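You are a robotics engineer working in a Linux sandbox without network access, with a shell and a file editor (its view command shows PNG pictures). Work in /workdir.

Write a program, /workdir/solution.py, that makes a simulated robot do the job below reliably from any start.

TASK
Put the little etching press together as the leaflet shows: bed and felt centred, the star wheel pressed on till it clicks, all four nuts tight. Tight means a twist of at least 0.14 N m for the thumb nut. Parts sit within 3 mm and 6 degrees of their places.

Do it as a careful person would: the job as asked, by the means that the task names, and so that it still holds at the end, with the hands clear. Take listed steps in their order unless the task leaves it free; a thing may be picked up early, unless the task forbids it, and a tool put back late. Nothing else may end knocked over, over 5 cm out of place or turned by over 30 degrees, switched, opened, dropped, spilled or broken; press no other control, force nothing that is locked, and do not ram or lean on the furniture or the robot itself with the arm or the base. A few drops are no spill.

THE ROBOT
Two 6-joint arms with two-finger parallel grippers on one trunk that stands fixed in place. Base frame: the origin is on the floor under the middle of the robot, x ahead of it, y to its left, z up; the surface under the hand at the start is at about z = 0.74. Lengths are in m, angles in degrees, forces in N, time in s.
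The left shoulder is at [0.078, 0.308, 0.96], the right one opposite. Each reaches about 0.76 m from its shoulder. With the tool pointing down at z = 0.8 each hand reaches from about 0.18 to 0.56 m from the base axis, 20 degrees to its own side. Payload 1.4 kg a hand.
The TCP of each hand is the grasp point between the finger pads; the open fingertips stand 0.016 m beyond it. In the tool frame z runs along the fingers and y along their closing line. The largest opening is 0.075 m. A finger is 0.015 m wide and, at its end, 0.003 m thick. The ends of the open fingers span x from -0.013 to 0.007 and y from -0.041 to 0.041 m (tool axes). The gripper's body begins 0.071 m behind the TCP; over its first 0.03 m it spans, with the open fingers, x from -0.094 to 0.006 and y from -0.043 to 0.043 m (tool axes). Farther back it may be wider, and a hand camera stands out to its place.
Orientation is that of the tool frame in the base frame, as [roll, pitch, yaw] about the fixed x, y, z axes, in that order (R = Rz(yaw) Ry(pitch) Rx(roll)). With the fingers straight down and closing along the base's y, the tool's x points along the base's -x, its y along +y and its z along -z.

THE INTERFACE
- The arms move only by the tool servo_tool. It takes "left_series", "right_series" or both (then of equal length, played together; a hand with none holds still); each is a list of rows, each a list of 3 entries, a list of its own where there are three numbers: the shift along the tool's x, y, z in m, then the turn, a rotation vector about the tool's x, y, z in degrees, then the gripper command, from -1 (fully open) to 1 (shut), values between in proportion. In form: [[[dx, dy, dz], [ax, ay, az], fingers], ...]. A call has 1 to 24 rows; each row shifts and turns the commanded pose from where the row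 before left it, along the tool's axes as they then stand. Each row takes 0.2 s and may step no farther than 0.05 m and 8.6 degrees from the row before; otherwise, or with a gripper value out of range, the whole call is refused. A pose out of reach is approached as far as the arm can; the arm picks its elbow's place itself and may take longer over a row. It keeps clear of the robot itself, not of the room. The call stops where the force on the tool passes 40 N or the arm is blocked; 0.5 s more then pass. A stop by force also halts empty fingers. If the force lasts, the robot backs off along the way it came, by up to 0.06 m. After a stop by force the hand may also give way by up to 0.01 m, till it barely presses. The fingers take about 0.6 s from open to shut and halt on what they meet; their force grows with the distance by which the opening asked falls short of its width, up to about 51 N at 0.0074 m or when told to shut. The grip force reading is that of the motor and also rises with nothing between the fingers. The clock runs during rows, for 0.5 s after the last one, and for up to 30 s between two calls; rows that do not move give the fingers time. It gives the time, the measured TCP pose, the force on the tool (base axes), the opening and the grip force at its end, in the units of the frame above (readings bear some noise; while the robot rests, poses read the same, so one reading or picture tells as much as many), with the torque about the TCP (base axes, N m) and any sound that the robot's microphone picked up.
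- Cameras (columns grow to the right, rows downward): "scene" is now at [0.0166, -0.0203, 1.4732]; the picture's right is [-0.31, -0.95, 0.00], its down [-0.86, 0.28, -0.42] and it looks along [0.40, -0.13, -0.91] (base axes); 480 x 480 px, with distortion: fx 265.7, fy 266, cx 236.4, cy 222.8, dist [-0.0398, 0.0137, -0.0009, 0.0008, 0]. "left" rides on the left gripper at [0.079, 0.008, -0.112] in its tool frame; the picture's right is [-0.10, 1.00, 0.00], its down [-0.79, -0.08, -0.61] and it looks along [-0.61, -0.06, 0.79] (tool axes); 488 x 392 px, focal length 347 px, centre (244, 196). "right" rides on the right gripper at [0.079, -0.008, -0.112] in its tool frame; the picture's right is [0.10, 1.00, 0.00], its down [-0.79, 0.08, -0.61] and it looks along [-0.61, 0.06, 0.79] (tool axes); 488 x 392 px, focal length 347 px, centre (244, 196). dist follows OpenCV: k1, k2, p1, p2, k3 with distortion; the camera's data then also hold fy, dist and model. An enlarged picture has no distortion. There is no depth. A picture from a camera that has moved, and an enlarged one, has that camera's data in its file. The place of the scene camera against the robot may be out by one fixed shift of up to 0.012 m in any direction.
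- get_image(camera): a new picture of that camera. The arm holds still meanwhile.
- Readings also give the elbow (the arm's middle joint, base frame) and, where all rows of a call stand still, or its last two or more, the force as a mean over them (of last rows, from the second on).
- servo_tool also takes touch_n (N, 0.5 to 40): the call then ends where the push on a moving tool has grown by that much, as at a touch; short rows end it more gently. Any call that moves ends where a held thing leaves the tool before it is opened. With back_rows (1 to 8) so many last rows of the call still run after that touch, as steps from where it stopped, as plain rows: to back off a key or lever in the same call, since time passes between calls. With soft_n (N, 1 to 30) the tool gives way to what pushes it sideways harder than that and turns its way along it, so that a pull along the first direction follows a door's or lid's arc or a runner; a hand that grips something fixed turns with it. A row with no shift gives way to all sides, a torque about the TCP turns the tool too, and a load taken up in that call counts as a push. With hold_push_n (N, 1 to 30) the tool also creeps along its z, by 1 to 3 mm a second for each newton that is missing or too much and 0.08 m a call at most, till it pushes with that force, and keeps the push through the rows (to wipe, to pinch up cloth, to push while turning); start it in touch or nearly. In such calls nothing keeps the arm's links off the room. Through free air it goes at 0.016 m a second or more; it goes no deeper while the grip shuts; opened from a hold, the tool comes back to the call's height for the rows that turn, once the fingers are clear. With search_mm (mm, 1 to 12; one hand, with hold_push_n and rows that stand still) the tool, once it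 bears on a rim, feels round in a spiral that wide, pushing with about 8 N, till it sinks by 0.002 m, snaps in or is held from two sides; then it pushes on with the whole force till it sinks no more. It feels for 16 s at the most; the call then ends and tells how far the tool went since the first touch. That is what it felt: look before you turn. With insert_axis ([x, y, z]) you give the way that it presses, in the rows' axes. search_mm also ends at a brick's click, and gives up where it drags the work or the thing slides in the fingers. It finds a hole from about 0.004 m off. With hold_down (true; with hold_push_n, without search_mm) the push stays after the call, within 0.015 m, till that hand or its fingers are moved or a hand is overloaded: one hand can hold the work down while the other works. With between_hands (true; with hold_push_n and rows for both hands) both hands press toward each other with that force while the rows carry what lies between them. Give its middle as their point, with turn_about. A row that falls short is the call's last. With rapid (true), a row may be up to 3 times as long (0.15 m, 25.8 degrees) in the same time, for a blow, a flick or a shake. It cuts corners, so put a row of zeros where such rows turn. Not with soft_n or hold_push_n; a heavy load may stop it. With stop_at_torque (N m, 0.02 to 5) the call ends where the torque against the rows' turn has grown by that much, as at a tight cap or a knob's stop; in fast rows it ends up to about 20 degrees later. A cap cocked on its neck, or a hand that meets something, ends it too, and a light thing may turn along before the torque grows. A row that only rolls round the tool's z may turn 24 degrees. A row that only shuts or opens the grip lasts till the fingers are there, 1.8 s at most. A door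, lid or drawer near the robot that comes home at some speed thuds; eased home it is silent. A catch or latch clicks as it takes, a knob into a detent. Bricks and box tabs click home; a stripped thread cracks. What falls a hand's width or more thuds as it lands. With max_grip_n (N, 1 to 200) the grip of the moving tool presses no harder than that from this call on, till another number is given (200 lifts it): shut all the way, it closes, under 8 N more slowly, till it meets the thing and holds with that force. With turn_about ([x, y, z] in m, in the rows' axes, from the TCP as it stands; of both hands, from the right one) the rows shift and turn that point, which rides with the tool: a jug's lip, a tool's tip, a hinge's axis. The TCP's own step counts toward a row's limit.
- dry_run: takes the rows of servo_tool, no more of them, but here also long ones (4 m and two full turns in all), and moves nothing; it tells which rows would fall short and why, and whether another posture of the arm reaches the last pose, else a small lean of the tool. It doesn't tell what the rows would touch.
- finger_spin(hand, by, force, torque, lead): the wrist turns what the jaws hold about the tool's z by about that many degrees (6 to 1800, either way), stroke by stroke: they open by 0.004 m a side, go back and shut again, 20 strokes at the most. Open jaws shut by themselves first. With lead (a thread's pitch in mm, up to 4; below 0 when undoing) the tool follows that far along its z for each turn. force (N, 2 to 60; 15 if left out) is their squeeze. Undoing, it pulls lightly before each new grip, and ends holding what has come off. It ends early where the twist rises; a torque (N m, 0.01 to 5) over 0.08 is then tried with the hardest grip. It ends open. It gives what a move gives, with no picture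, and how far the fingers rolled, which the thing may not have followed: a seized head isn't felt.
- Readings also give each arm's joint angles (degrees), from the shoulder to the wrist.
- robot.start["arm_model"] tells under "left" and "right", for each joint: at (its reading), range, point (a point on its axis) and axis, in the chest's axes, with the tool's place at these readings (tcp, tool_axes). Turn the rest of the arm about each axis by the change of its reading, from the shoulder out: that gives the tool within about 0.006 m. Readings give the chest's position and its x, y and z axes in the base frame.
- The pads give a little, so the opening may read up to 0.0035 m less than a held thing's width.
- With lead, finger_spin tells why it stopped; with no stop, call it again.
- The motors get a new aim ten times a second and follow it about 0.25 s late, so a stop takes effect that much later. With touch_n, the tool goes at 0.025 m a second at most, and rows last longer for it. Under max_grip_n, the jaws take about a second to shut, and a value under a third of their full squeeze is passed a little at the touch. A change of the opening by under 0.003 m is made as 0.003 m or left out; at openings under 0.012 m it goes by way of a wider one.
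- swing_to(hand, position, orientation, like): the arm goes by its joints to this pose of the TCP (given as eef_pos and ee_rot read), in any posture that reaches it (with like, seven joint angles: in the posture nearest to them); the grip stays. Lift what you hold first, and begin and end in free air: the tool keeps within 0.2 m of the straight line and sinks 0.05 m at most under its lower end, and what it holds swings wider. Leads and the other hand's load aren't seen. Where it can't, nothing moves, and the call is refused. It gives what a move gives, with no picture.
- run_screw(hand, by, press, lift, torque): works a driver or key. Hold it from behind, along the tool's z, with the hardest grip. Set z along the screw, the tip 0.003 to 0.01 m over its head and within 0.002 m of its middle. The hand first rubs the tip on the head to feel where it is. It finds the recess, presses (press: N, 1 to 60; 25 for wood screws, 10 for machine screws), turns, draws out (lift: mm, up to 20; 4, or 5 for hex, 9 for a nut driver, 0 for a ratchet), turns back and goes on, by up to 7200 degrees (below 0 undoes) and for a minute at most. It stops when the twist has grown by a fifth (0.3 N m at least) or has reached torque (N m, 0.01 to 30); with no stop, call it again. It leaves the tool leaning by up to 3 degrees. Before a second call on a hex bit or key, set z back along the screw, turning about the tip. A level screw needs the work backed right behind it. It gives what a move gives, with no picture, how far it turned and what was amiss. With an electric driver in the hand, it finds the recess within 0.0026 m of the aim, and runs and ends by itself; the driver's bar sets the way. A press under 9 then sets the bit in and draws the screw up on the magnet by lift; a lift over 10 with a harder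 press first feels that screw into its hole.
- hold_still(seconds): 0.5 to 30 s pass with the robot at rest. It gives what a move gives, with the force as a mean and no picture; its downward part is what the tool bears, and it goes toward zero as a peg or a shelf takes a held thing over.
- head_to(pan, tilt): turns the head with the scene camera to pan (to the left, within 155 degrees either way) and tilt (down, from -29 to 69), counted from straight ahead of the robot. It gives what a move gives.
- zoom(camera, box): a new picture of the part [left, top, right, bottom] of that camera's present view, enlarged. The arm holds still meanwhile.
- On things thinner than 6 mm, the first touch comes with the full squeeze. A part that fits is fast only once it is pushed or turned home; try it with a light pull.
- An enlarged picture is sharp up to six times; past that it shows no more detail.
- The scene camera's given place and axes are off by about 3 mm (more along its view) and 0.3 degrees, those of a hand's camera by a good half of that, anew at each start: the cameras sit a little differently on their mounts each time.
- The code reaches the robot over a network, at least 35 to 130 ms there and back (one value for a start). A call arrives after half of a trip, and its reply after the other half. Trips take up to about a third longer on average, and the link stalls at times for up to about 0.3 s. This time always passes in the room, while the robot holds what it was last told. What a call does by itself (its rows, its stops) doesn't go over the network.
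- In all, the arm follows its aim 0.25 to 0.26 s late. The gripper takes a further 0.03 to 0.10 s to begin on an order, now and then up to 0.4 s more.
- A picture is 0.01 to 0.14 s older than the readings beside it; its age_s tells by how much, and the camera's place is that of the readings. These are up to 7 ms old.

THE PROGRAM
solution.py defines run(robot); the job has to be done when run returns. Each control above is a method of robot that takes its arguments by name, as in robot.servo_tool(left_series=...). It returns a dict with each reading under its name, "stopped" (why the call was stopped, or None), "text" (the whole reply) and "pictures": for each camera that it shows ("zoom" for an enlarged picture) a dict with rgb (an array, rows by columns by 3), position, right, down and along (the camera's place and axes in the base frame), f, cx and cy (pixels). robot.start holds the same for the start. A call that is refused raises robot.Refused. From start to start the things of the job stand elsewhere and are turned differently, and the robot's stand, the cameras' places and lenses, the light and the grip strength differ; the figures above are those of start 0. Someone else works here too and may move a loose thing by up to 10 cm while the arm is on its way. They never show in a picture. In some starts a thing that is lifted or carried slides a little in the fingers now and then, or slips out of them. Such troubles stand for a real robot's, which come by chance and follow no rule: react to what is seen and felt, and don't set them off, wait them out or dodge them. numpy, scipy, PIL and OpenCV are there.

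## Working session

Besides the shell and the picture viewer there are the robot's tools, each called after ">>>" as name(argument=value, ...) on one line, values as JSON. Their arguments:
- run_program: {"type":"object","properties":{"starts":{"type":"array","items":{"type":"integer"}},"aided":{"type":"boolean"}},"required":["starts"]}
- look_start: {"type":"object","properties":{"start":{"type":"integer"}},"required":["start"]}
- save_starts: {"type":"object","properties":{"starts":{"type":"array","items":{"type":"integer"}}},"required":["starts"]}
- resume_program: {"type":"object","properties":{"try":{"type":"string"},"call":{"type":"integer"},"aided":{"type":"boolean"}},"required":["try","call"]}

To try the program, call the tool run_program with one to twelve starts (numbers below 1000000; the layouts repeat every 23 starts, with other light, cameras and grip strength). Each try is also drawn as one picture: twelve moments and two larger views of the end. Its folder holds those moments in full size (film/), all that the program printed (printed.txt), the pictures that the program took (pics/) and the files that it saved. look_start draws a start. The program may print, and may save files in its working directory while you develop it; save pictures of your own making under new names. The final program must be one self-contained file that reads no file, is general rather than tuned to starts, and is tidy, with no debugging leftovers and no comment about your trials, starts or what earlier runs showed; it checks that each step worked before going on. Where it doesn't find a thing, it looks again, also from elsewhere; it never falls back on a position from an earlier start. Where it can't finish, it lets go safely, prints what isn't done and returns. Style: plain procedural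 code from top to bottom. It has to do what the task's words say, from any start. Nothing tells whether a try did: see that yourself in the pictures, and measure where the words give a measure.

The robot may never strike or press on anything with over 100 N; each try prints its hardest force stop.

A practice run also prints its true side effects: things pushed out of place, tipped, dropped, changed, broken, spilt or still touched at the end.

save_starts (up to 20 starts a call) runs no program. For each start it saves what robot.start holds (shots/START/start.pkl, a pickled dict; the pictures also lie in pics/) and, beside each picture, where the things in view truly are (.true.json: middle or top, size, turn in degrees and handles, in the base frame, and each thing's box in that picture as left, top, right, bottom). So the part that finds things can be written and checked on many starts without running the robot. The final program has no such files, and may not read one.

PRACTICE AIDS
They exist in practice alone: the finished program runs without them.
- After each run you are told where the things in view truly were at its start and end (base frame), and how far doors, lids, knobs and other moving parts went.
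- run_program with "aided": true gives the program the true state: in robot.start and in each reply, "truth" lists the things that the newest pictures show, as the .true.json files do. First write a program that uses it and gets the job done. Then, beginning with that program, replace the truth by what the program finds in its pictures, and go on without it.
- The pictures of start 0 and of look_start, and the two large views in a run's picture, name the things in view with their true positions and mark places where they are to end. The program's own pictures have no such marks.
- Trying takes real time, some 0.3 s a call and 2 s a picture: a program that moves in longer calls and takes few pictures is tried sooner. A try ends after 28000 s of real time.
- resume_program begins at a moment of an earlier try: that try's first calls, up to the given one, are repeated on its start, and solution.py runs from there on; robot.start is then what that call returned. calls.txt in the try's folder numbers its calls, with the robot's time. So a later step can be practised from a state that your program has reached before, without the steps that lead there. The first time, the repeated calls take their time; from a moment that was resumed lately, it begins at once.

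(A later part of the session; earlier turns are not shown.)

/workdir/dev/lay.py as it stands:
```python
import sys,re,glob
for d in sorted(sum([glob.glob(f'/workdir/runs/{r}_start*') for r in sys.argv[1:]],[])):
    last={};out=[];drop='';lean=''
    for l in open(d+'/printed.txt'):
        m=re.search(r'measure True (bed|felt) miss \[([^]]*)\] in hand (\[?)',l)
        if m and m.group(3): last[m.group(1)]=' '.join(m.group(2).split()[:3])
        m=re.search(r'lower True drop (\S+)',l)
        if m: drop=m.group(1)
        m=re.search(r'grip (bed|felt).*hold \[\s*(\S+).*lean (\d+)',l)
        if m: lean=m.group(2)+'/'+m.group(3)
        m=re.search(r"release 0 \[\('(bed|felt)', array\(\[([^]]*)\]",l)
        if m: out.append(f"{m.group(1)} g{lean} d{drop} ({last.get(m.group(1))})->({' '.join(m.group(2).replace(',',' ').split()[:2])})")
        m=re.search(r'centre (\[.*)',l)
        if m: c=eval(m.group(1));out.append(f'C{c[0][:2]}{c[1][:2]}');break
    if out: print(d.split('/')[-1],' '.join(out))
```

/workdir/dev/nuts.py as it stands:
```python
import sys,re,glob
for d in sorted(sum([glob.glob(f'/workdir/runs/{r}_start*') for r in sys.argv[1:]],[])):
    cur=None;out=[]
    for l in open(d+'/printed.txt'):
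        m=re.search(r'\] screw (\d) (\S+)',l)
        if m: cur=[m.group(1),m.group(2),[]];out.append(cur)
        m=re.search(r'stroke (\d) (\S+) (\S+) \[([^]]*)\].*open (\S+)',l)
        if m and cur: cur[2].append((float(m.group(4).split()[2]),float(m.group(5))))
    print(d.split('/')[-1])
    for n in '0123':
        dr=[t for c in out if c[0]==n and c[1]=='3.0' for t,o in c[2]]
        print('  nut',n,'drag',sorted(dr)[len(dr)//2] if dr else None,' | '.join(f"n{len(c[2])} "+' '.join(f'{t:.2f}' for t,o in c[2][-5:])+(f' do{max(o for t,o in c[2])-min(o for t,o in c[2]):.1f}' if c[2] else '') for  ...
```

>>> run_program(starts=[46,47,53,56,57,59])

```text
start 46: the program ran to its end; ended at 4110 s after 1946 calls; force stops 0; side effects: none; picture: runs/047_start46/film.png
truly, at the start (base frame, m): press base middle [0.382, -0.159, 0.817], turned -4.0 degrees; side cheek middle [0.555, 0.17, 0.805], turned -90.0 degrees; pressure block middle [0.381, 0.218, 0.763], turned 144.0 degrees; bridge bar middle [0.475, 0.17, 0.762], turned -90.0 degrees; guide roller middle [0.4, 0.08, 0.756], turned -90.0 degrees; side cheek middle [0.555, 0.06, 0.805], turned -90.0 degrees; pressure block middle [0.295, 0.095, 0.763], turned -94.0 degrees; bridge bar middle [0.475, 0.06, 0.762], turned -90.0 degrees; guide roller middle [0.4, 0.028, 0.756], turned -90.0 degrees; long drive roller middle [0.38, -0.327, 0.764], turned -93.0 degrees; black top roller middle [0.389, -0.389, 0.764], turned -93.0 degrees; press bed middle [0.56, -0.415, 0.762], turned -93.0 degrees; press felt middle [0.476, -0.441, 0.759], turned -93.0 degrees; star wheel middle [0.321, -0.507, 0.765], turned 99.0 degrees; thumb nut middle [0.297, 0.223, 0.756], turned 25.0 degrees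; thumb nut middle [0.295, 0.171, 0.756], turned -135.0 degrees
truly, at the end (base frame, m): press base middle [0.365, -0.08, 0.817], turned -1.0 degrees; side cheek middle [0.367, -0.041, 0.812], turned 179.0 degrees; pressure block middle [0.365, -0.118, 0.862], turned 179.0 degrees; bridge bar middle [0.365, -0.118, 0.881], turned -1.0 degrees; guide roller middle [0.288, -0.078, 0.806], turned 179.0 degrees; side cheek middle [0.365, -0.118, 0.812], turned 179.0 degrees; pressure block middle [0.367, -0.041, 0.862], turned 179.0 degrees; bridge bar middle [0.367, -0.041, 0.881], turned -1.0 degrees; guide roller middle [0.444, -0.081, 0.806], turned -1.0 degrees; long drive roller middle [0.366, -0.09, 0.798], turned -1.0 degrees; black top roller middle [0.366, -0.08, 0.842], turned -1.0 degrees; press bed middle [0.365, -0.079, 0.818], turned 178.0 degrees; press felt middle [0.366, -0.079, 0.825], turned -2.0 degrees; star wheel middle [0.364, -0.153, 0.798], turned -1.0 degrees; thumb nut middle [0.338, -0.041, 0.895], turned 71.0 degrees; thumb nut middle [0.393, -0.118, 0.895], turned 140.0 degrees
en 22.6 [ 0.8  1.  -0.7  0.5 -0.4  1.5] h 1.81
[1935 t4085] stroke 3 - 21.0 [0.   0.02 0.33] [-2.2 -2.5  0.6] open 22.6 [ 1.1  0.9 -0.6  0.5 -0.4  2.4] h 1.81
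[1938 t4088]    slide right miss [-1.1 -0.8  2.8  0.1 -0.1 -0. ] F [ 1.1 -0.5 -1.4]
[1938 t4088] checkpoint screw
[1941 t4096]    see scene base True 0.76 n587 s3.7 [-2.6  1.   5.   0.4  0.1  0.1] 
[1941 t4096]    see scene cheek True 0.78 n121 s1.0 [-0.6  0.3  1.5 -0.   0.1 -0.1] 
[1941 t4096]    see scene cheek True 0.78 n184 s1.1 [ 0.7 -0.2 -1.7 -0.   0.1 -0.1] 
[1941 t4096]    see scene bridge True 0.80 n83 s2.0 [ 1.1 -0.4 -0.9  0.   0.1 -0.4] 
[1941 t4096]    see scene bridge True 0.81 n94 s1.8 [-1.7  0.4  4.1  0.1  0.1 -0.2] 
[1941 t4096]    see scene felt True 0.81 n220 s0.7 [-1.3  0.3  1.2  0.1 -0.2  0. ] 
[1941 t4096]    see scene drive False 0.86 n12 s1.1 [ 4.4 -1.1 -9.5  0.  -0.  -0. ] 
[1941 t4096]    see scene bed True 0.80 n273 s2.2 [ 3.6 -0.9 -6.   0.1 -0.5  0.2] 
[1941 t4096] measure True bed miss [ 0.6 -0.9  0.2  0.3  0.9  0.9] in hand  
[1943 t4103] go_to_see True right bed 
[1944 t4103]    see right base True 0.73 n541 s2.5 [-0.2 -2.   0.2 -0.4  0.  -0.2] 
[1944 t4103]    see right cheek True 0.73 n152 s1.9 [ 0.1  0.5 -0.3 -0.  -0.  -0.2] 
[1944 t4103]    see right cheek True 0.83 n38 s0.9 [-0.   0.4 -0.5 -0.  -0.   0.1] 
[1944 t4103]    see right bridge True 0.84 n85 s1.6 [ 0.   1.2 -1.7 -0.1 -0.1  0.2] 
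[1944 t4103]    see right bridge True 0.83 n143 s0.8 [ 0.1  0.3 -0.4  0.1  0.  -0.1] 
[1944 t4103]    see right felt True 0.80 n180 s1.6 [ 0.5 -0.1  0.3  0.   0.2 -0.2] 
[1944 t4103]    see right drive True 0.68 n28 s0.4 [ 0.1 -0.2  0.4  0.  -0.  -0.1] 
[1944 t4103]    see right bed True 0.80 n239 s2.3 [-0.   0.   0.3 -0.2  0.3 -0.3] 
[1944 t4103] measure True bed miss [ 0.5 -1.   0.3  0.4  0.7  1.1] in hand  
[1946 t4110] centre [[-0.5, 1.0, 0.0], [0.2, 0.3, 0.0]]
[1946 t4110] checkpoint trouble?
The press is put together.
[1946 t4110] checkpoint end
[1946 t4110] END [('cheek', [-0.5, 0.6, -0.2]), ('cheek', [-0.8, -0.8, -0.4]), ('bed', [0.5, -1.0, 0.3]), ('bridge', [-0.3, -0.7, 0.7]), ('bridge', [-0.4, 0.2, 1.0]), ('felt', [-0.6, -0.3, 0.4]), ('guide', [0.0, 0.1, -0.0]), ('guide', [-0.0, 0.0, -0.0]), ('drive', [-1.4, 0.2, 2.2]), ('top', [0.1, 0.3, -0.0]), ('wheel', [-0.8, -0.2, 2.2]), ('block', [0.3, -0.3, 0.7]), ('block', [-0.3, -0.6, -0.1]), ('nut', [-0.1, 0.5, -1.6]), ('nut', [0.2, 0.5, -1.6]), ('nut', [0.1, 0.5, -1.8]), ('nut', [0.3, 0.6, -1.8])]
[1946 t4110] cpu 740 rss 999

start 47: the program ran to its end; ended at 3180 s after 1708 calls; force stops 0; side effects: none; picture: runs/047_start47/film.png
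truly, at the start (base frame, m): press base middle [0.46, -0.132, 0.817], turned -164.0 degrees; side cheek middle [0.555, 0.22, 0.805], turned -90.0 degrees; pressure block middle [0.418, 0.247, 0.763], turned 62.0 degrees; bridge bar middle [0.475, 0.22, 0.762], turned -90.0 degrees; guide roller middle [0.4, 0.13, 0.756], turned -90.0 degrees; side cheek middle [0.555, 0.11, 0.805], turned -90.0 degrees; pressure block middle [0.379, 0.194, 0.763], turned -86.0 degrees; bridge bar middle [0.475, 0.11, 0.762], turned -90.0 degrees; guide roller middle [0.4, 0.078, 0.756], turned -90.0 degrees; long drive roller middle [0.362, -0.271, 0.764], turned -93.0 degrees; black top roller middle [0.37, -0.334, 0.764], turned -93.0 degrees; press bed middle [0.541, -0.36, 0.762], turned -93.0 degrees; press felt middle [0.457, -0.386, 0.759], turned -93.0 degrees; star wheel middle [0.346, -0.42, 0.765], turned -48.0 degrees; thumb nut middle [0.326, 0.201, 0.756], turned 40.0 degrees; thumb nut middle [0.431, 0.191, 0.756], turned -91.0 degrees
truly, at the end (base frame, m): press base middle [0.359, -0.095, 0.817], turned -163.0 degrees; side cheek middle [0.348, -0.058, 0.812], turned -163.0 degrees; pressure block middle [0.348, -0.058, 0.862], turned -163.0 degrees; bridge bar middle [0.37, -0.131, 0.881], turned 16.0 degrees; guide roller middle [0.284, -0.118, 0.806], turned -163.0 degrees; side cheek middle [0.369, -0.131, 0.812], turned -163.0 degrees; pressure block middle [0.37, -0.131, 0.862], turned -163.0 degrees; bridge bar middle [0.348, -0.058, 0.881], turned -163.0 degrees; guide roller middle [0.433, -0.071, 0.806], turned 17.0 degrees; long drive roller middle [0.355, -0.085, 0.798], turned -163.0 degrees; black top roller middle [0.358, -0.095, 0.842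], turned 16.0 degrees; press bed middle [0.361, -0.094, 0.818], turned 17.0 degrees; press felt middle [0.36, -0.094, 0.825], turned 16.0 degrees; star wheel middle [0.337, -0.025, 0.798], turned 14.0 degrees; thumb nut middle [0.321, -0.066, 0.895], turned 113.0 degrees; thumb nut middle [0.374, -0.05, 0.895], turned 17.0 degrees
.3 [-2.  -0.1 -0.7 -0.2  0.3  1.9] h 1.47
[1697 t3151] stroke 3 - 21.0 [0.03 0.07 0.3 ] [-0.5  0.7  0.6] open 22.6 [-1.8  0.1 -0.7 -0.2  0.2  2.6] h 1.47
[1700 t3155]    slide right miss [-1.1 -1.1  3.2 -0.2  0.2  0.4] F [ 0.7 -0.7 -0.5]
[1700 t3155] checkpoint screw
[1703 t3163]    see scene base True 0.72 n677 s1.8 [-2.5  0.1  3.1 -0.  -0.   0.2] 
[1703 t3163]    see scene cheek True 0.78 n101 s1.9 [ 2.7 -1.6 -6.5 -0.1 -0.  -0.1] 
[1703 t3163]    see scene cheek True 0.78 n219 s2.5 [-0.9 -0.1  0.2 -0.1  0.1 -0.2] 
[1703 t3163]    see scene bridge True 0.71 n119 s1.8 [-2.9  0.5  6.6 -0.1  0.4  0.3] 
[1703 t3163]    see scene bridge True 0.79 n113 s0.9 [-0.1 -0.2 -0.  -0.1 -0.1 -0.2] 
[1703 t3163]    see scene felt True 0.74 n180 s1.6 [ 0.9 -0.3 -2.1 -0.3 -0.4  0.1] 
[1703 t3163]    see scene drive True 0.70 n29 s1.0 [ 0.1  0.3 -0.6 -0.  -0.   0. ] 
[1703 t3163]    see scene bed True 0.82 n247 s2.8 [ 1.4 -0.5 -2.7  0.8 -0.1  0.1] 
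[1703 t3163] measure True bed miss [ 2.   0.1  0.9  0.  -0.6 -0.5] in hand  
[1705 t3170] go_to_see True right bed 
[1706 t3170]    see right base True 0.74 n458 s3.6 [ 0.1 -2.7  1.2 -0.5 -0.1  0.1] 
[1706 t3170]    see right cheek True 0.79 n229 s3.7 [-0.6 -0.6  1.1 -0.2 -0.  -0.4] 
[1706 t3170]    see right cheek True 0.80 n100 s2.2 [-0.   0.6 -0.7  0.  -0.2 -0.1] 
[1706 t3170]    see right bridge True 0.82 n109 s2.4 [-0.5  1.2 -1.1 -0.  -0.1 -0.1] 
[1706 t3170]    see right bridge True 0.77 n170 s2.5 [-0.6 -0.3  0.8  0.1 -0.1 -0.1] 
[1706 t3170]    see right felt True 0.74 n155 s1.5 [ 0.2 -0.2  1.  -0.1  0.2 -0.3] 
[1706 t3170]    see right drive True 0.77 n26 s0.4 [-0.   0.3 -0.5 -0.  -0.  -0. ] 
[1706 t3170]    see right bed True 0.83 n218 s1.9 [-0.2  0.1  0.6 -0.2 -0.2 -0.1] 
[1706 t3170] measure True bed miss [ 1.9  0.3  0.8 -0.2 -0.6 -0.3] in hand  cpu4
[1708 t3180] centre [[-1.9, -0.3, 0.0], [-1.5, -0.4, 0.0]]
[1708 t3180] checkpoint trouble?
The press is put together.
[1708 t3180] checkpoint end
[1708 t3180] END [('cheek', [0.2, -0.3, 0.3]), ('cheek', [0.5, 0.3, -0.2]), ('bed', [1.9, 0.3, 0.8]), ('bridge', [0.9, 0.1, 0.6]), ('bridge', [1.1, 0.1, 1.0]), ('felt', [-0.4, 0.4, 0.7]), ('guide', [-0.0, 0.3, 0.0]), ('guide', [0.0, 0.4, 0.0]), ('drive', [-0.0, -1.7, -2.6]), ('top', [0.0, -0.6, 0.0]), ('wheel', [-1.4, 0.4, 0.9]), ('block', [-0.8, 0.6, -0.0]), ('block', [0.0, -1.2, -0.2]), ('nut', [0.0, -0.1, -1.4]), ('nut', [0.2, -0.7, -1.3]), ('nut', [-0.1, -0.9, -2.2]), ('nut', [1.8, -1.5, -3.6])]
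[1708 t3180] cpu 346 rss 686

start 53: the program ran to its end; ended at 3467 s after 1758 calls; force stops 0; side effects: none; picture: runs/047_start53/film.png
truly, at the start (base frame, m): press base middle [0.507, -0.112, 0.817], turned 97.0 degrees; side cheek middle [0.605, 0.22, 0.805], turned -90.0 degrees; pressure block middle [0.445, 0.25, 0.763], turned -90.0 degrees; bridge bar middle [0.525, 0.22, 0.762], turned -90.0 degrees; guide roller middle [0.45, 0.13, 0.756], turned -90.0 degrees; side cheek middle [0.605, 0.11, 0.805], turned -90.0 degrees; pressure block middle [0.305, 0.07, 0.75], turned 173.0 degrees; bridge bar middle [0.525, 0.11, 0.762], turned -90.0 degrees; guide roller middle [0.45, 0.078, 0.756], turned -90.0 degrees; long drive roller middle [0.402, -0.288, 0.764], turned -88.0 degrees; black top roller middle [0.416, -0.35, 0.764], turned -88.0 degrees; press bed middle [0.588, -0.361, 0.762], turned -88.0 degrees; press felt middle [0.507, -0.394, 0.759], turned -88.0 degrees; star wheel middle [0.399, -0.438, 0.765], turned -43.0 degrees; thumb nut middle [0.382, 0.271, 0.756], turned -114.0 degrees; thumb nut middle [0.443, 0.195, 0.756], turned 133.0 degrees
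truly, at the end (base frame, m): press base middle [0.418, -0.027, 0.817], turned -14.0 degrees; side cheek middle [0.428, 0.01, 0.812], turned 166.0 degrees; pressure block middle [0.428, 0.01, 0.862], turned -13.0 degrees; bridge bar middle [0.426, 0.01, 0.881], turned -14.0 degrees; guide roller middle [0.342, -0.008, 0.806], turned 166.0 degrees; side cheek middle [0.41, -0.065, 0.812], turned 166.0 degrees; pressure block middle [0.409, -0.065, 0.862], turned -14.0 degrees; bridge bar middle [0.409, -0.064, 0.881], turned -14.0 degrees; guide roller middle [0.493, -0.046, 0.806], turned -14.0 degrees; long drive roller middle [0.416, -0.037, 0.798], turned -13.0 degrees; black top roller middle [0.419, -0.028, 0.842], turned -14.0 degrees; press bed middle [0.419, -0.026, 0.818], turned -14.0 degrees; press felt middle [0.418, -0.027, 0.825], turned -14.0 degrees; star wheel middle [0.402, -0.098, 0.798], turned 167.0 degrees; thumb nut middle [0.4, 0.016, 0.895], turned -13.0 degrees; thumb nut middle [0.382, -0.058, 0.895], turned 76.0 degrees
4] open 22.4 [ 0.4  0.8 -0.5  0.4  0.1  1.6] h 2.50
[1747 t3441] stroke 3 - 21.0 [-0.07  0.04  0.33] [1.8 2.1 6.5] open 22.4 [ 0.7  0.8 -0.8  0.3 -0.1  2.6] h 2.50
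[1750 t3444]    slide right miss [-2.4 -0.9  3.4 -0.2  0.2  0.1] F [-1.1 -0.5 -1.2]
[1750 t3444] checkpoint screw
[1753 t3452]    see scene base True 0.74 n590 s2.6 [-3.  -0.1  3.8  0.2  0.  -0.1] 
[1753 t3452]    see scene cheek True 0.75 n185 s1.4 [-3.   0.4  5.  -0.2 -0.  -0.1] 
[1753 t3452]    see scene cheek True 0.77 n107 s2.0 [ 1.2  0.1 -3.5  0.1 -0.  -0. ] 
[1753 t3452]    see scene bridge True 0.80 n89 s1.3 [-1.1 -0.2  1.6  0.2 -0.  -0.2] 
[1753 t3452]    see scene bridge True 0.79 n97 s1.4 [-2.  -0.4  2.8  0.2  0.1 -0.2] 
[1753 t3452]    see scene felt True 0.81 n192 s1.2 [-4.3  0.1  5.5  0.2 -0.3  0. ] 
[1753 t3452]    see scene drive True 0.79 n42 s0.9 [-2.7  0.5  4.8  0.  -0.  -0.1] 
[1753 t3452]    see scene bed True 0.82 n247 s3.5 [ 5.3 -0.5 -9.  -0.1 -1.1 -0.1] 
[1753 t3452] measure True bed miss [ 0.2 -0.8  0.5 -0.1  1.2  0.4] in hand  
[1755 t3460] go_to_see True right bed 
[1756 t3460]    see right base True 0.78 n461 s2.0 [-0.8 -1.4 -0.7 -0.2  0.1  0.2] 
[1756 t3460]    see right cheek True 0.81 n187 s2.5 [ 0.1  0.2 -0.3  0.   0.  -0.3] 
[1756 t3460]    see right cheek True 0.79 n29 s0.8 [ 0.   0.8 -1.1  0.  -0.   0. ] 
[1756 t3460]    see right bridge True 0.82 n165 s1.9 [ 0.2  0.7 -0.5 -0.2  0.   0.1] 
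[1756 t3460]    see right bridge True 0.83 n95 s1.7 [ 0.1  0.8 -0.6  0.2 -0.3  0.2] 
[1756 t3460]    see right felt True 0.86 n123 s1.2 [ 0.3  0.2 -0.4 -0.1  0.3 -0.2] 
[1756 t3460]    see right drive False 0.60 n19 s2.1 [ 1.1  0.2 -2.   0.1 -0.   0.2] 
[1756 t3460]    see right bed True 0.85 n220 s3.3 [ 0.6  0.3 -0.1 -0.1  0.9  0.1] 
[1756 t3460] measure True bed miss [-0.3 -1.2  0.5  0.3  0.4  0.3] in hand  
[1758 t3467] centre [[0.3, 1.2, 0.0], [-0.0, 0.4, 0.0]]
[1758 t3467] checkpoint trouble?
The press is put together.
[1758 t3467] checkpoint end
[1758 t3467] END [('cheek', [-0.8, 0.7, -0.1]), ('cheek', [-0.8, -1.0, 0.1]), ('bed', [-0.3, -1.2, 0.5]), ('bridge', [-0.0, 0.3, 1.2]), ('bridge', [0.2, -0.9, 1.3]), ('felt', [0.4, -0.4, 0.6]), ('guide', [0.0, 0.1, 0.0]), ('guide', [-0.0, -0.1, 0.0]), ('drive', [3.1, -1.7, -5.4]), ('top', [0.1, 0.8, 0.0]), ('wheel', [-2.7, 0.1, 0.9]), ('block', [0.1, -0.0, 0.9]), ('block', [1.5, 0.3, 0.5]), ('nut', [-0.1, 0.6, -2.5]), ('nut', [0.5, 0.3, -1.5]), ('nut', [-0.4, 0.7, -1.8]), ('nut', [-0.1, 0.4, -0.9])]
[1758 t3467] cpu 326 rss 880

start 56: the program ran to its end; ended at 3398 s after 1801 calls; force stops 0; side effects: none; picture: runs/047_start56/film.png
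truly, at the start (base frame, m): press base middle [0.542, -0.053, 0.817], turned -102.0 degrees; side cheek middle [0.655, 0.27, 0.805], turned -90.0 degrees; pressure block middle [0.505, 0.31, 0.763], turned -103.0 degrees; bridge bar middle [0.549, 0.301, 0.757], turned -113.0 degrees; guide roller middle [0.5, 0.18, 0.756], turned -90.0 degrees; side cheek middle [0.655, 0.16, 0.805], turned -90.0 degrees; pressure block middle [0.515, 0.221, 0.763], turned -2.0 degrees; bridge bar middle [0.575, 0.16, 0.762], turned -90.0 degrees; guide roller middle [0.5, 0.128, 0.756], turned -90.0 degrees; long drive roller middle [0.468, -0.236, 0.764], turned -90.0 degrees; black top roller middle [0.48, -0.298, 0.764], turned -90.0 degrees; press bed middle [0.652, -0.315, 0.762], turned -90.0 degrees; press felt middle [0.57, -0.345, 0.759], turned -90.0 degrees; star wheel middle [0.46, -0.385, 0.765], turned -45.0 degrees; thumb nut middle [0.402, 0.33, 0.756], turned -66.0 degrees; thumb nut middle [0.453, 0.226, 0.756], turned 177.0 degrees
truly, at the end (base frame, m): press base middle [0.448, 0.033, 0.817], turned 1.0 degrees; side cheek middle [0.448, 0.072, 0.812], turned -179.0 degrees; pressure block middle [0.449, -0.005, 0.862], turned -179.0 degrees; bridge bar middle [0.449, -0.006, 0.881], turned 1.0 degrees; guide roller middle [0.526, 0.034, 0.806], turned -179.0 degrees; side cheek middle [0.449, -0.006, 0.812], turned -179.0 degrees; pressure block middle [0.448, 0.072, 0.862], turned 1.0 degrees; bridge bar middle [0.448, 0.071, 0.881], turned 1.0 degrees; guide roller middle [0.37, 0.032, 0.806], turned -179.0 degrees; long drive roller middle [0.449, 0.023, 0.798], turned 1.0 degrees; black top roller middle [0.448, 0.032, 0.842], turned 1.0 degrees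; press bed middle [0.448, 0.035, 0.818], turned 0.0 degrees; press felt middle [0.447, 0.034, 0.825], turned 179.0 degrees; star wheel middle [0.45, -0.04, 0.798], turned 1.0 degrees; thumb nut middle [0.475, 0.071, 0.895], turned -179.0 degrees; thumb nut middle [0.419, 0.071, 0.895], turned 121.0 degrees
[ 2.9  1.4 -0.1] open 22.3 [ 1.4  3.1  1.7  0.6 -0.   2.5] h 1.79
[1790 t3370] stroke 3 - 21.0 [-0.02  0.02  0.35] [4.1 1.3 1.7] open 22.5 [ 1.7  2.7  1.9  0.5 -0.4  3.3] h 1.79
[1793 t3373]    slide right miss [-2.1 -2.   1.6 -0.3  0.4  0. ] F [3.1 3.  0.1]
[1793 t3373] checkpoint screw
[1796 t3383]    see scene base True 0.73 n647 s2.0 [-2.6 -0.5  4.2  0.1  0.1 -0.2] 
[1796 t3383]    see scene cheek True 0.82 n115 s1.1 [-1.3 -0.1  2.6 -0.1  0.1  0. ] 
[1796 t3383]    see scene cheek True 0.76 n128 s1.5 [ 0.1  0.  -0.1 -0.1  0.1  0.2] 
[1796 t3383]    see scene bridge True 0.77 n90 s2.2 [ 2.4  0.6 -4.1  0.3  0.   0.5] 
[1796 t3383]    see scene bridge True 0.84 n91 s0.9 [ 3.5  0.1 -5.2  0.2  0.1  0.2] 
[1796 t3383]    see scene felt True 0.84 n260 s0.9 [ 1.5  0.2 -2.3  0.1  0.3 -0. ] 
[1796 t3383]    see scene drive False 0.71 n15 s0.6 [ 3.7  0.3 -6.5  0.   0.  -0. ] 
[1796 t3383]    see scene bed True 0.82 n285 s3.1 [ 5.1  1.1 -8.7  0.  -0.7 -0.1] 
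[1796 t3383] measure True bed miss [ 0.3 -2.1  0.3 -0.2  1.   0.2] in hand  
[1798 t3391] go_to_see True left bed 
[1799 t3391]    see left base True 0.79 n564 s2.2 [-0.9  1.4 -0.4  0.3  0.1 -0.2] 
[1799 t3391]    see left cheek True 0.79 n42 s1.0 [-0.1 -0.6 -0.5  0.  -0.  -0. ] 
[1799 t3391]    see left cheek True 0.79 n231 s1.1 [-0.1  0.1 -0.2  0.   0.  -0.1] 
[1799 t3391]    see left bridge True 0.83 n149 s1.1 [-0.  -0.9 -1.  -0.1 -0.  -0. ] 
[1799 t3391]    see left bridge True 0.84 n91 s1.4 [ 0.2 -2.  -1.7  0.1 -0.1 -0.1] 
[1799 t3391]    see left felt True 0.85 n141 s1.4 [-0.  -0.3  0.  -0.1  0.2  0.2] 
[1799 t3391]    see left drive False 0.68 n39 s3.6 [-1.   4.4  6.4 -0.  -0.   0.2] 
[1799 t3391]    see left bed True 0.80 n245 s1.9 [ 0.2 -0.6 -0.4  0.   0.3  0.1] 
[1799 t3391] measure True bed miss [ 0.2 -1.9  0.1 -0.1  0.8  0.1] in hand  
[1801 t3398] centre [[-0.2, 1.9, 0.0], [-1.0, 0.8, 0.0]]
[1801 t3398] checkpoint trouble?
The press is put together.
[1801 t3398] checkpoint end
[1801 t3398] END [('cheek', [-0.7, 0.7, -0.0]), ('cheek', [-0.8, -0.8, 0.0]), ('bed', [0.2, -1.9, 0.1]), ('bridge', [-0.9, -0.2, 0.5]), ('bridge', [-0.7, 0.6, 0.5]), ('felt', [0.8, -0.8, 0.2]), ('guide', [0.0, 0.6, 0.0]), ('guide', [-0.0, 0.1, 0.0]), ('drive', [-1.6, 1.7, 1.3]), ('top', [0.1, 1.5, 0.0]), ('wheel', [0.0, 0.2, -0.1]), ('block', [0.0, 0.4, 0.1]), ('block', [-0.4, 0.3, 0.4]), ('nut', [0.5, 0.1, -0.1]), ('nut', [0.2, -0.0, 0.8]), ('nut', [0.3, 0.3, -2.8]), ('nut', [-0.3, 0.5, -1.7])]
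[1801 t3398] cpu 343 rss 583

start 57: the program ran to its end; ended at 3363 s after 1910 calls; force stops 0; side effects: none; picture: runs/047_start57/film.png
truly, at the start (base frame, m): press base middle [0.552, 0.045, 0.817], turned 74.0 degrees; side cheek middle [0.655, 0.37, 0.805], turned -90.0 degrees; pressure block middle [0.495, 0.4, 0.763], turned -90.0 degrees; bridge bar middle [0.568, 0.359, 0.757], turned -150.0 degrees; guide roller middle [0.5, 0.28, 0.756], turned -90.0 degrees; side cheek middle [0.655, 0.26, 0.805], turned -90.0 degrees; pressure block middle [0.51, 0.318, 0.763], turned 17.0 degrees; bridge bar middle [0.575, 0.26, 0.762], turned -90.0 degrees; guide roller middle [0.5, 0.228, 0.756], turned -90.0 degrees; long drive roller middle [0.468, -0.134, 0.764], turned -90.0 degrees; black top roller middle [0.48, -0.196, 0.764], turned -90.0 degrees; press bed middle [0.652, -0.215, 0.762], turned -90.0 degrees; press felt middle [0.57, -0.245, 0.759], turned -90.0 degrees; star wheel middle [0.473, -0.292, 0.765], turned -5.0 degrees; thumb nut middle [0.381, 0.41, 0.749], turned 162.0 degrees; thumb nut middle [0.397, 0.344, 0.756], turned 154.0 degrees
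truly, at the end (base frame, m): press base middle [0.455, 0.104, 0.817], turned 16.0 degrees; side cheek middle [0.464, 0.067, 0.812], turned -163.0 degrees; pressure block middle [0.465, 0.067, 0.862], turned -163.0 degrees; bridge bar middle [0.466, 0.067, 0.881], turned 16.0 degrees; guide roller middle [0.379, 0.083, 0.806], turned -164.0 degrees; side cheek middle [0.444, 0.141, 0.812], turned -164.0 degrees; pressure block middle [0.445, 0.141, 0.862], turned 16.0 degrees; bridge bar middle [0.445, 0.141, 0.881], turned -164.0 degrees; guide roller middle [0.529, 0.126, 0.806], turned -164.0 degrees; long drive roller middle [0.457, 0.094, 0.798], turned 15.0 degrees; black top roller middle [0.454, 0.104, 0.842], turned 15.0 degrees; press bed middle [0.456, 0.104, 0.818], turned -164.0 degrees; press felt middle [0.456, 0.103, 0.825], turned 19.0 degrees; star wheel middle [0.473, 0.034, 0.798], turned -165.0 degrees; thumb nut middle [0.471, 0.148, 0.895], turned 60.0 degrees; thumb nut middle [0.438, 0.06, 0.895], turned 61.0 degrees
.5] open 22.4 [ 2.5 -0.3  0.7  0.1 -0.4  1.8] h 1.79
[1899 t3338] stroke 3 - 21.0 [0.01 0.02 0.37] [ 3.5 -3.3  0.6] open 22.4 [ 3.1 -0.4  0.5 -0.2 -0.7  3.2] h 1.79
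[1902 t3341]    slide left miss [-1.4  1.2  0.   0.4  0.6  0.1] F [-3.4  1.5 -2. ]
[1902 t3341] checkpoint screw
[1905 t3349]    see scene base True 0.74 n497 s1.3 [-2.  -0.3  2.9  0.   0.1 -0.1] 
[1905 t3349]    see scene cheek True 0.79 n109 s1.0 [ 1.6  0.2 -2.6 -0.  -0.   0.1] 
[1905 t3349]    see scene cheek True 0.74 n262 s2.4 [-17.8  -5.3  29.2   0.1   0.1   0. ] 
[1905 t3349]    see scene bridge True 0.83 n84 s2.8 [-0.9 -0.1  0.9 -0.2 -0.4 -0.7] 
[1905 t3349]    see scene bridge True 0.83 n79 s0.7 [ 1.2  0.1 -1.7  0.   0.  -0.1] 
[1905 t3349]    see scene felt True 0.85 n161 s0.8 [ 2.3  0.5 -3.7  0.  -0.2 -0.3] 
[1905 t3349]    see scene drive True 0.82 n59 s1.0 [ 3.   0.6 -5.5 -0.  -0.  -0. ] 
[1905 t3349]    see scene bed True 0.83 n231 s1.8 [ 2.4  0.8 -3.6 -0.  -0.4  0. ] 
[1905 t3349] measure True bed miss [-1.7  0.4  1.3  0.2  0.3 -0.2] in hand  
[1907 t3356] go_to_see True left bed 
[1908 t3356]    see left base True 0.75 n549 s2.8 [-0.7  2.5 -0.5  0.4  0.1  0.2] 
[1908 t3356]    see left cheek True 0.79 n27 s0.8 [-0.   0.1  0.3  0.   0.1  0.1] 
[1908 t3356]    see left cheek True 0.77 n252 s0.4 [-0.  -0.1 -0.  -0.  -0.  -0. ] 
[1908 t3356]    see left bridge True 0.79 n91 s1.2 [ 0.3 -1.2  0.  -0.5 -2.5 -0.4] 
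[1908 t3356]    see left bridge True 0.82 n163 s2.1 [ 0.1 -0.4 -0.4  0.  -0.3 -0.3] 
[1908 t3356]    see left felt True 0.81 n150 s2.6 [-0.2  0.3  1.1  0.   0.4  0.4] 
[1908 t3356]    see left drive True 0.68 n53 s0.7 [ 0.1 -0.1  0.1  0.   0.   0. ] 
[1908 t3356]    see left bed True 0.84 n243 s1.8 [-0.4  0.3  1.   0.1  0.2  0.2] 
[1908 t3356] measure True bed miss [-1.4  0.6  1.1  0.1  0.1 -0.5] in hand  
[1910 t3363] centre [[1.4, -0.6, 0.0], [1.1, -1.8, 0.0]]
[1910 t3363] checkpoint trouble?
The press is put together.
[1910 t3363] checkpoint end
[1910 t3363] END [('cheek', [-0.1, 0.8, 0.1]), ('cheek', [-0.1, -0.7, 0.1]), ('bed', [-1.4, 0.6, 1.1]), ('bridge', [-0.8, 0.3, 0.6]), ('bridge', [-0.6, -0.6, 0.7]), ('felt', [0.2, 1.8, 0.7]), ('guide', [0.0, -0.7, 0.0]), ('guide', [-0.0, -0.6, 0.0]), ('drive', [0.2, -1.4, -0.3]), ('top', [0.1, 1.0, 0.0]), ('wheel', [-0.0, -0.1, -0.1]), ('block', [-1.1, 0.1, 0.0]), ('block', [-0.4, -0.1, 0.2]), ('nut', [0.4, 0.4, -1.9]), ('nut', [-0.0, 0.1, -1.8]), ('nut', [0.5, -0.1, -1.7]), ('nut', [0.9, -0.3, -1.5])]
[1910 t3363] cpu 352 rss 495

start 59: the program ran to its end; ended at 3014 s after 1589 calls; force stops 0; side effects: none; picture: runs/047_start59/film.png
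truly, at the start (base frame, m): press base middle [0.534, -0.055, 0.817], turned -80.0 degrees; side cheek middle [0.595, 0.27, 0.805], turned -87.0 degrees; pressure block middle [0.434, 0.291, 0.763], turned -87.0 degrees; bridge bar middle [0.515, 0.265, 0.762], turned -87.0 degrees; guide roller middle [0.445, 0.172, 0.756], turned -87.0 degrees; side cheek middle [0.601, 0.16, 0.805], turned -87.0 degrees; pressure block middle [0.347, 0.165, 0.763], turned 135.0 degrees; bridge bar middle [0.505, 0.342, 0.745], turned -178.0 degrees; guide roller middle [0.448, 0.12, 0.756], turned -87.0 degrees; long drive roller middle [0.407, -0.229, 0.764], turned -92.0 degrees; black top roller middle [0.416, -0.292, 0.764], turned -92.0 degrees; press bed middle [0.588, -0.315, 0.762], turned -92.0 degrees; press felt middle [0.505, -0.342, 0.759], turned -92.0 degrees; star wheel middle [0.394, -0.378, 0.765], turned -47.0 degrees; thumb nut middle [0.45, 0.236, 0.756], turned 56.0 degrees; thumb nut middle [0.394, 0.308, 0.756], turned -174.0 degrees
truly, at the end (base frame, m): press base middle [0.437, -0.003, 0.817], turned 16.0 degrees; side cheek middle [0.426, 0.034, 0.812], turned -164.0 degrees; pressure block middle [0.447, -0.039, 0.862], turned 16.0 degrees; bridge bar middle [0.427, 0.034, 0.881], turned 15.0 degrees; guide roller middle [0.362, -0.023, 0.806], turned -164.0 degrees; side cheek middle [0.447, -0.039, 0.812], turned -164.0 degrees; pressure block middle [0.426, 0.034, 0.862], turned -164.0 degrees; bridge bar middle [0.448, -0.039, 0.881], turned -165.0 degrees; guide roller middle [0.511, 0.019, 0.806], turned -164.0 degrees; long drive roller middle [0.439, -0.012, 0.798], turned 16.0 degrees; black top roller middle [0.436, -0.003,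 0.842], turned 16.0 degrees; press bed middle [0.436, -0.003, 0.818], turned -164.0 degrees; press felt middle [0.436, -0.003, 0.825], turned -165.0 degrees; star wheel middle [0.457, -0.073, 0.798], turned -164.0 degrees; thumb nut middle [0.42, -0.047, 0.895], turned 31.0 degrees; thumb nut middle [0.399, 0.026, 0.895], turned -149.0 degrees
.18] [ 2.1  0.4 -0.1] open 22.6 [ 1.5  1.7 -0.2  0.3 -0.3  1.7] h 1.68
[1578 t2985] stroke 3 - 21.0 [-0.04 -0.04  0.31] [-4.4 -1.8 -0.6] open 22.6 [ 2.3  2.  -0.4  0.4 -0.4  2.6] h 1.68
[1581 t2989]    slide right miss [-0.7 -0.4 -0.5 -0.2  0.4  0.1] F [-4.5 -3.4 -1.2]
[1581 t2989] checkpoint screw
[1584 t2997]    see scene base True 0.78 n601 s1.7 [-2.8 -0.9  4.  -0.1  0.1 -0. ] 
[1584 t2997]    see scene cheek True 0.80 n249 s1.3 [-2.3 -0.5  3.  -0.1  0.  -0. ] 
[1584 t2997]    see scene cheek True 0.79 n108 s1.2 [ 3.2  0.1 -5.4 -0.  -0.  -0. ] 
[1584 t2997]    see scene bridge True 0.65 n155 s2.8 [-18.3  -1.1  28.8   0.1   0.1  -0. ] 
[1584 t2997]    see scene bridge True 0.79 n113 s1.2 [-4.1  0.3  6.  -0.2  0.   0.3] 
[1584 t2997]    see scene felt True 0.84 n195 s1.8 [-1.9 -0.5  1.   0.1 -0.5  0.3] 
[1584 t2997]    see scene drive False 0.00 n0  
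[1584 t2997]    see scene bed True 0.76 n200 s1.0 [ 2.2  0.  -2.2 -0.1  0.1 -0.1] 
[1584 t2997] measure True bed miss [ 0.9 -0.1  0.5  0.4  0.6  0.2] in hand  
[1586 t3006] go_to_see True right bed 
[1587 t3006]    see right base True 0.72 n438 s1.6 [-0.  -1.3  0.1 -0.1  0.2 -0.1] 
[1587 t3006]    see right cheek True 0.75 n83 s2.2 [-0.2  1.7 -2.   0.  -0.1 -0.1] 
[1587 t3006]    see right cheek True 0.78 n234 s1.5 [-0.1  0.7 -0.6  0.   0.1  0. ] 
[1587 t3006]    see right bridge True 0.84 n86 s1.8 [-0.   1.9 -2.1  0.  -0.2  0.2] 
[1587 t3006]    see right bridge True 0.82 n157 s0.9 [-0.   0.8 -1.  -0.1  0.  -0. ] 
[1587 t3006]    see right felt True 0.86 n126 s3.1 [ 1.2  0.5  0.1 -0.1  0.3 -0.4] 
[1587 t3006]    see right drive False 0.69 n25 s1.5 [-0.2 -0.9  1.1  0.   0.  -0.1] 
[1587 t3006]    see right bed True 0.83 n227 s1.0 [ 0.1  0.3  0.   0.1  0.1 -0.1] 
[1587 t3006] measure True bed miss [ 0.4 -0.3  0.5  0.4  0.4  0.4] in hand  
[1589 t3014] centre [[-0.4, 0.3, 0.0], [-0.8, -0.5, 0.0]]
[1589 t3014] checkpoint trouble?
The press is put together.
[1589 t3014] checkpoint end
[1589 t3014] END [('cheek', [-0.7, -0.5, 0.0]), ('cheek', [-0.2, 0.5, -0.1]), ('bed', [0.4, -0.3, 0.5]), ('bridge', [-1.3, -0.4, 0.4]), ('bridge', [-0.9, 0.4, 0.6]), ('felt', [0.4, 0.5, 0.5]), ('guide', [-0.0, -0.2, -0.0]), ('guide', [-0.0, -1.0, -0.0]), ('drive', [1.0, -0.9, 1.1]), ('top', [0.1, 1.0, -0.0]), ('wheel', [0.4, -0.1, 1.0]), ('block', [-0.8, -0.2, -0.1]), ('block', [-1.1, 0.5, 0.0]), ('nut', [0.2, 0.6, -0.6]), ('nut', [-0.4, 0.9, -1.7]), ('nut', [0.2, 0.4, 0.2]), ('nut', [-0.2, 1.1, -2.9])]
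[1589 t3014] cpu 297 rss 513
```

```bash
cd /workdir; python3 dev/nuts.py 047; python3 dev/lay.py 047; for d in runs/047_start*; do echo $d fb $(grep -c follow_base $d/printed.txt) $(grep 'centre \[' $d/printed.txt | sed 's/.*centre //; s/, 0.0\]/]/g; s/, -0.0\]/]/g' | tr '\n' ' '); grep "TROUBLE\|EXCEPTION" $d/printed.txt | cut -c1-160; done; for d in runs/046_start*; do echo $d fb $(grep -c follow_base $d/printed.txt); done
```

```text
047_start46
  nut 0 drag 0.06 n2 0.16 0.29 do0.0 | n3 0.11 0.25 0.37 do0.0
  nut 1 drag 0.07 n2 0.29 0.31 do0.0 | n2 0.12 0.31 do0.3
  nut 2 drag 0.07 n2 0.26 0.37 do0.3 | n2 0.27 0.31 do0.3
  nut 3 drag 0.06 n3 0.24 0.31 0.35 do0.3 | n3 0.17 0.11 0.33 do0.3
047_start47
  nut 0 drag 0.05 n1 0.43 do0.0 | n1 0.36 do0.0
  nut 1 drag 0.06 n4 0.13 0.23 0.28 0.31 do0.3 | n1 0.36 do0.0
  nut 2 drag 0.06 n9 0.25 0.30 0.22 0.11 0.29 do0.6 | n1 0.34 do0.0
  nut 3 drag 0.07 n2 0.11 0.28 do0.3 | n3 0.10 0.24 0.30 do0.3
047_start53
  nut 0 drag 0.06 n2 0.28 0.28 do0.0 | n1 0.55 do0.0
  nut 1 drag 0.06 n1 0.37 do0.0 | n1 0.39 do0.0
  nut 2 drag 0.06 n3 0.26 0.29 0.38 do0.2 | n3 0.22 0.21 0.43 do0.4
  nut 3 drag 0.06 n3 0.15 0.31 0.34 do0.0 | n3 0.25 0.17 0.33 do0.6
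047_start56
  nut 0 drag 0.06 n3 0.16 0.14 0.32 do0.4 | n3 0.14 0.19 0.36 do0.4
  nut 1 drag 0.07 n3 0.15 0.26 0.39 do0.4 | n3 0.13 0.18 0.32 do0.3
  nut 2 drag 0.06 n5 0.19 0.08 0.23 0.28 0.32 do0.6 | n1 0.41 do0.0
  nut 3 drag 0.06 n3 0.23 0.31 0.38 do0.0 | n3 0.13 0.18 0.35 do0.6
047_start57
  nut 0 drag 0.06 n9 0.27 0.36 0.24 0.14 0.30 do0.7 | n1 0.32 do0.0
  nut 1 drag 0.06 n4 0.23 0.25 0.37 0.29 do0.7 | n3 0.18 0.20 0.40 do0.4
  nut 2 drag 0.06 n4 0.20 0.13 0.29 0.29 do0.4 | n1 0.27 do0.0
  nut 3 drag 0.07 n7 0.28 0.25 0.19 0.16 0.31 do0.4 | n3 0.16 0.14 0.37 do0.4
047_start59
  nut 0 drag 0.06 n5 0.11 0.23 0.29 0.27 0.33 do0.2 | n1 0.34 do0.0
  nut 1 drag 0.05 n5 0.16 0.11 0.23 0.29 0.36 do0.5 | n1 0.41 do0.0
  nut 2 drag 0.05 n5 0.18 0.16 0.23 0.33 0.36 do0.5 | n1 0.41 do0.0
  nut 3 drag 0.05 n3 0.14 0.19 0.36 do0.3 | n3 0.13 0.18 0.31 do0.3
047_start46 bed g55./1 d2.0 (0. -0.3 -1.3)->(-1. -1.4) felt g-57./1 d4.0 (-0.1 -0.9 -5.)->(-0.6 -0.9) C[-0.4, 1.8][0.2, 0.9]
047_start47 bed g-55./1 d0.0 (1.4 -0.4 0.3)->(0.2 -0.3) felt g60./14 d2.0 (-0.6 -0.2 -6.5)->(-1.6 0.2) C[-14.6, 1.1][-12.2, 0.4]
047_start53 bed g57./11 d0.0 (-0.1 -0.1 0.4)->(1. -0.4) felt g-70./30 d4.0 (0.7 0.7 -5.3)->(0. -0.) C[0.7, 1.2][0.2, 0.7]
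047_start56 bed g65./39 d2.0 (-0.6 -0.1 -0.7)->(-0.7 -1.2) felt g-59./41 d4.0 (-1. 0.1 -3.1)->(1.4 1.6) C[1.0, 0.7][-0.2, -1.8]
047_start57 bed g-65./40 d0.0 (-0.9 -0.1 0.4)->(-0.8 -1.7) felt g59./41 d2.0 (0.6 -1.1 -1.8)->(2.3 -1.) C[1.3, 1.4][-1.6, 0.6]
047_start59 bed g-93./19 d2.0 (-0.9 -0. -0.6)->(0.1 -0.) felt g-63./30 d4.0 (-0.2 -0.2 -3.3)->(2.1 0.3) C[-0.5, 0.5][-3.0, -0.1]
runs/047_start46 fb 47 [[-0.4, 1.8], [0.2, 0.9]] [[-0.7, 0.8], [-0.2, -0.2]] [[-4.2, 1.0], [-3.6, 0.2]] [[-0.5, 0.9], [-0.1, 0.1]] [[-0.4, 0.9], [0.3, 0.2]] [[-0.5, 1.0], [0.2, 0.3]]
[482 t992] TROUBLE no way to take the wheel ['advance', 'advance', 'fetch', 'get_at']
[602 t1408] TROUBLE no way to take the wheel ['advance', 'advance', 'fetch', 'get_at']
[1308 t2772] TROUBLE the base has been moved ['advance', 'insert', 'g', 'measure']
runs/047_start47 fb 43 [[-14.6, 1.1], [-12.2, 0.4]] [[-13.5, 0.2], [-11.7, 0.1]] [[-6.6, -0.3], [-5.3, 0.0]] [[-4.1, -0.1], [-2.7, -0.1]] [[-3.2, -0.3], [-2.0, -0.3]] [[-2.9, -0.5], [-2.1, -0.5]] [[-3.1, -0.5], [-2.1, -0.5]] [[-2.2, -0.3], [-1.4, -0.4]] [[-2.1, -0.3], [-1.5, -0.4]] [[-1.9, -0.3], [-1.5, -0.4]]
[364 t665] TROUBLE the left hand cannot hold the press down ['attempt', 'f', 'g', 'hold_down']
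[616 t1077] TROUBLE no way to push the bed or the felt to the middle ['attempt', 'f', 'centre_felt', 'carry_out']
[616 t1077] TROUBLE no way to push the bed or the felt to the middle ['attempt', 'f', 'centre_felt', 'carry_out']
runs/047_start53 fb 30 [[0.7, 1.2], [0.2, 0.7]] [[0.4, 1.2], [-0.1, 0.5]] [[0.5, 1.3], [0.0, 0.5]] [[0.3, 1.2], [-0.0, 0.4]]
[756 t1474] TROUBLE the fingers do not get to the bed ['attempt', 'f', 'centre_sideways', 'carry_out']
[768 t1505] TROUBLE the fingers do not get to the bed ['attempt', 'f', 'centre_sideways', 'carry_out']
[1014 t1922] TROUBLE the bridge has turned too far in the fingers ['mount', 'advance', 'advance', 'insert']
runs/047_start56 fb 49 [[1.0, 0.7], [-0.2, -1.8]] [[0.8, 0.9], [0.3]] [[-4.2, 1.8], [-4.4, 0.9]] [[-0.2, 1.8], [-1.0, 0.8]] [[-0.2, 1.9], [-1.0, 0.8]]
[1425 t2639] TROUBLE the base has been moved ['<genexpr>', 'second_look', 'g', 'measure']
runs/047_start57 fb 67 [[1.3, 1.4], [-1.6, 0.6]] [[0.7, -0.8], [-2.0, -1.5]] [[0.8, 0.7], [-2.4, 1.5]] [[1.5, -0.7], [-1.1, -2.6]] [[3.6, -0.3], [2.4, -2.1]] [[3.3, -0.1], [2.0, -1.8]] [[3.1, -0.8], [1.8, -2.1]] [[1.7, -1.0], [1.2, -2.1]] [[1.7, -0.7], [1.4, -1.9]] [[1.4, -0.6], [1.1, -1.8]]
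[830 t1424] TROUBLE the right arm was held up: fell short ['insert', 'second_look', 'park', 'travel']
runs/047_start59 fb 36 [[-0.5, 0.5], [-3.0, -0.1]] [[-0.5, 0.5], [-0.9, -0.1]] [[-0.5, 0.3], [-0.9, -0.5]] [[-0.4, 0.3], [-0.7, -0.5]] [[-0.4, 0.3], [-0.8, -0.5]]
[743 t1263] TROUBLE no way to take the bridge ['advance', 'advance', 'fetch', 'get_at']
runs/046_start40 fb 25
runs/046_start48 fb 46
runs/046_start52 fb 66
runs/046_start55 fb 31
runs/046_start58 fb 46
runs/046_start61 fb 87
```

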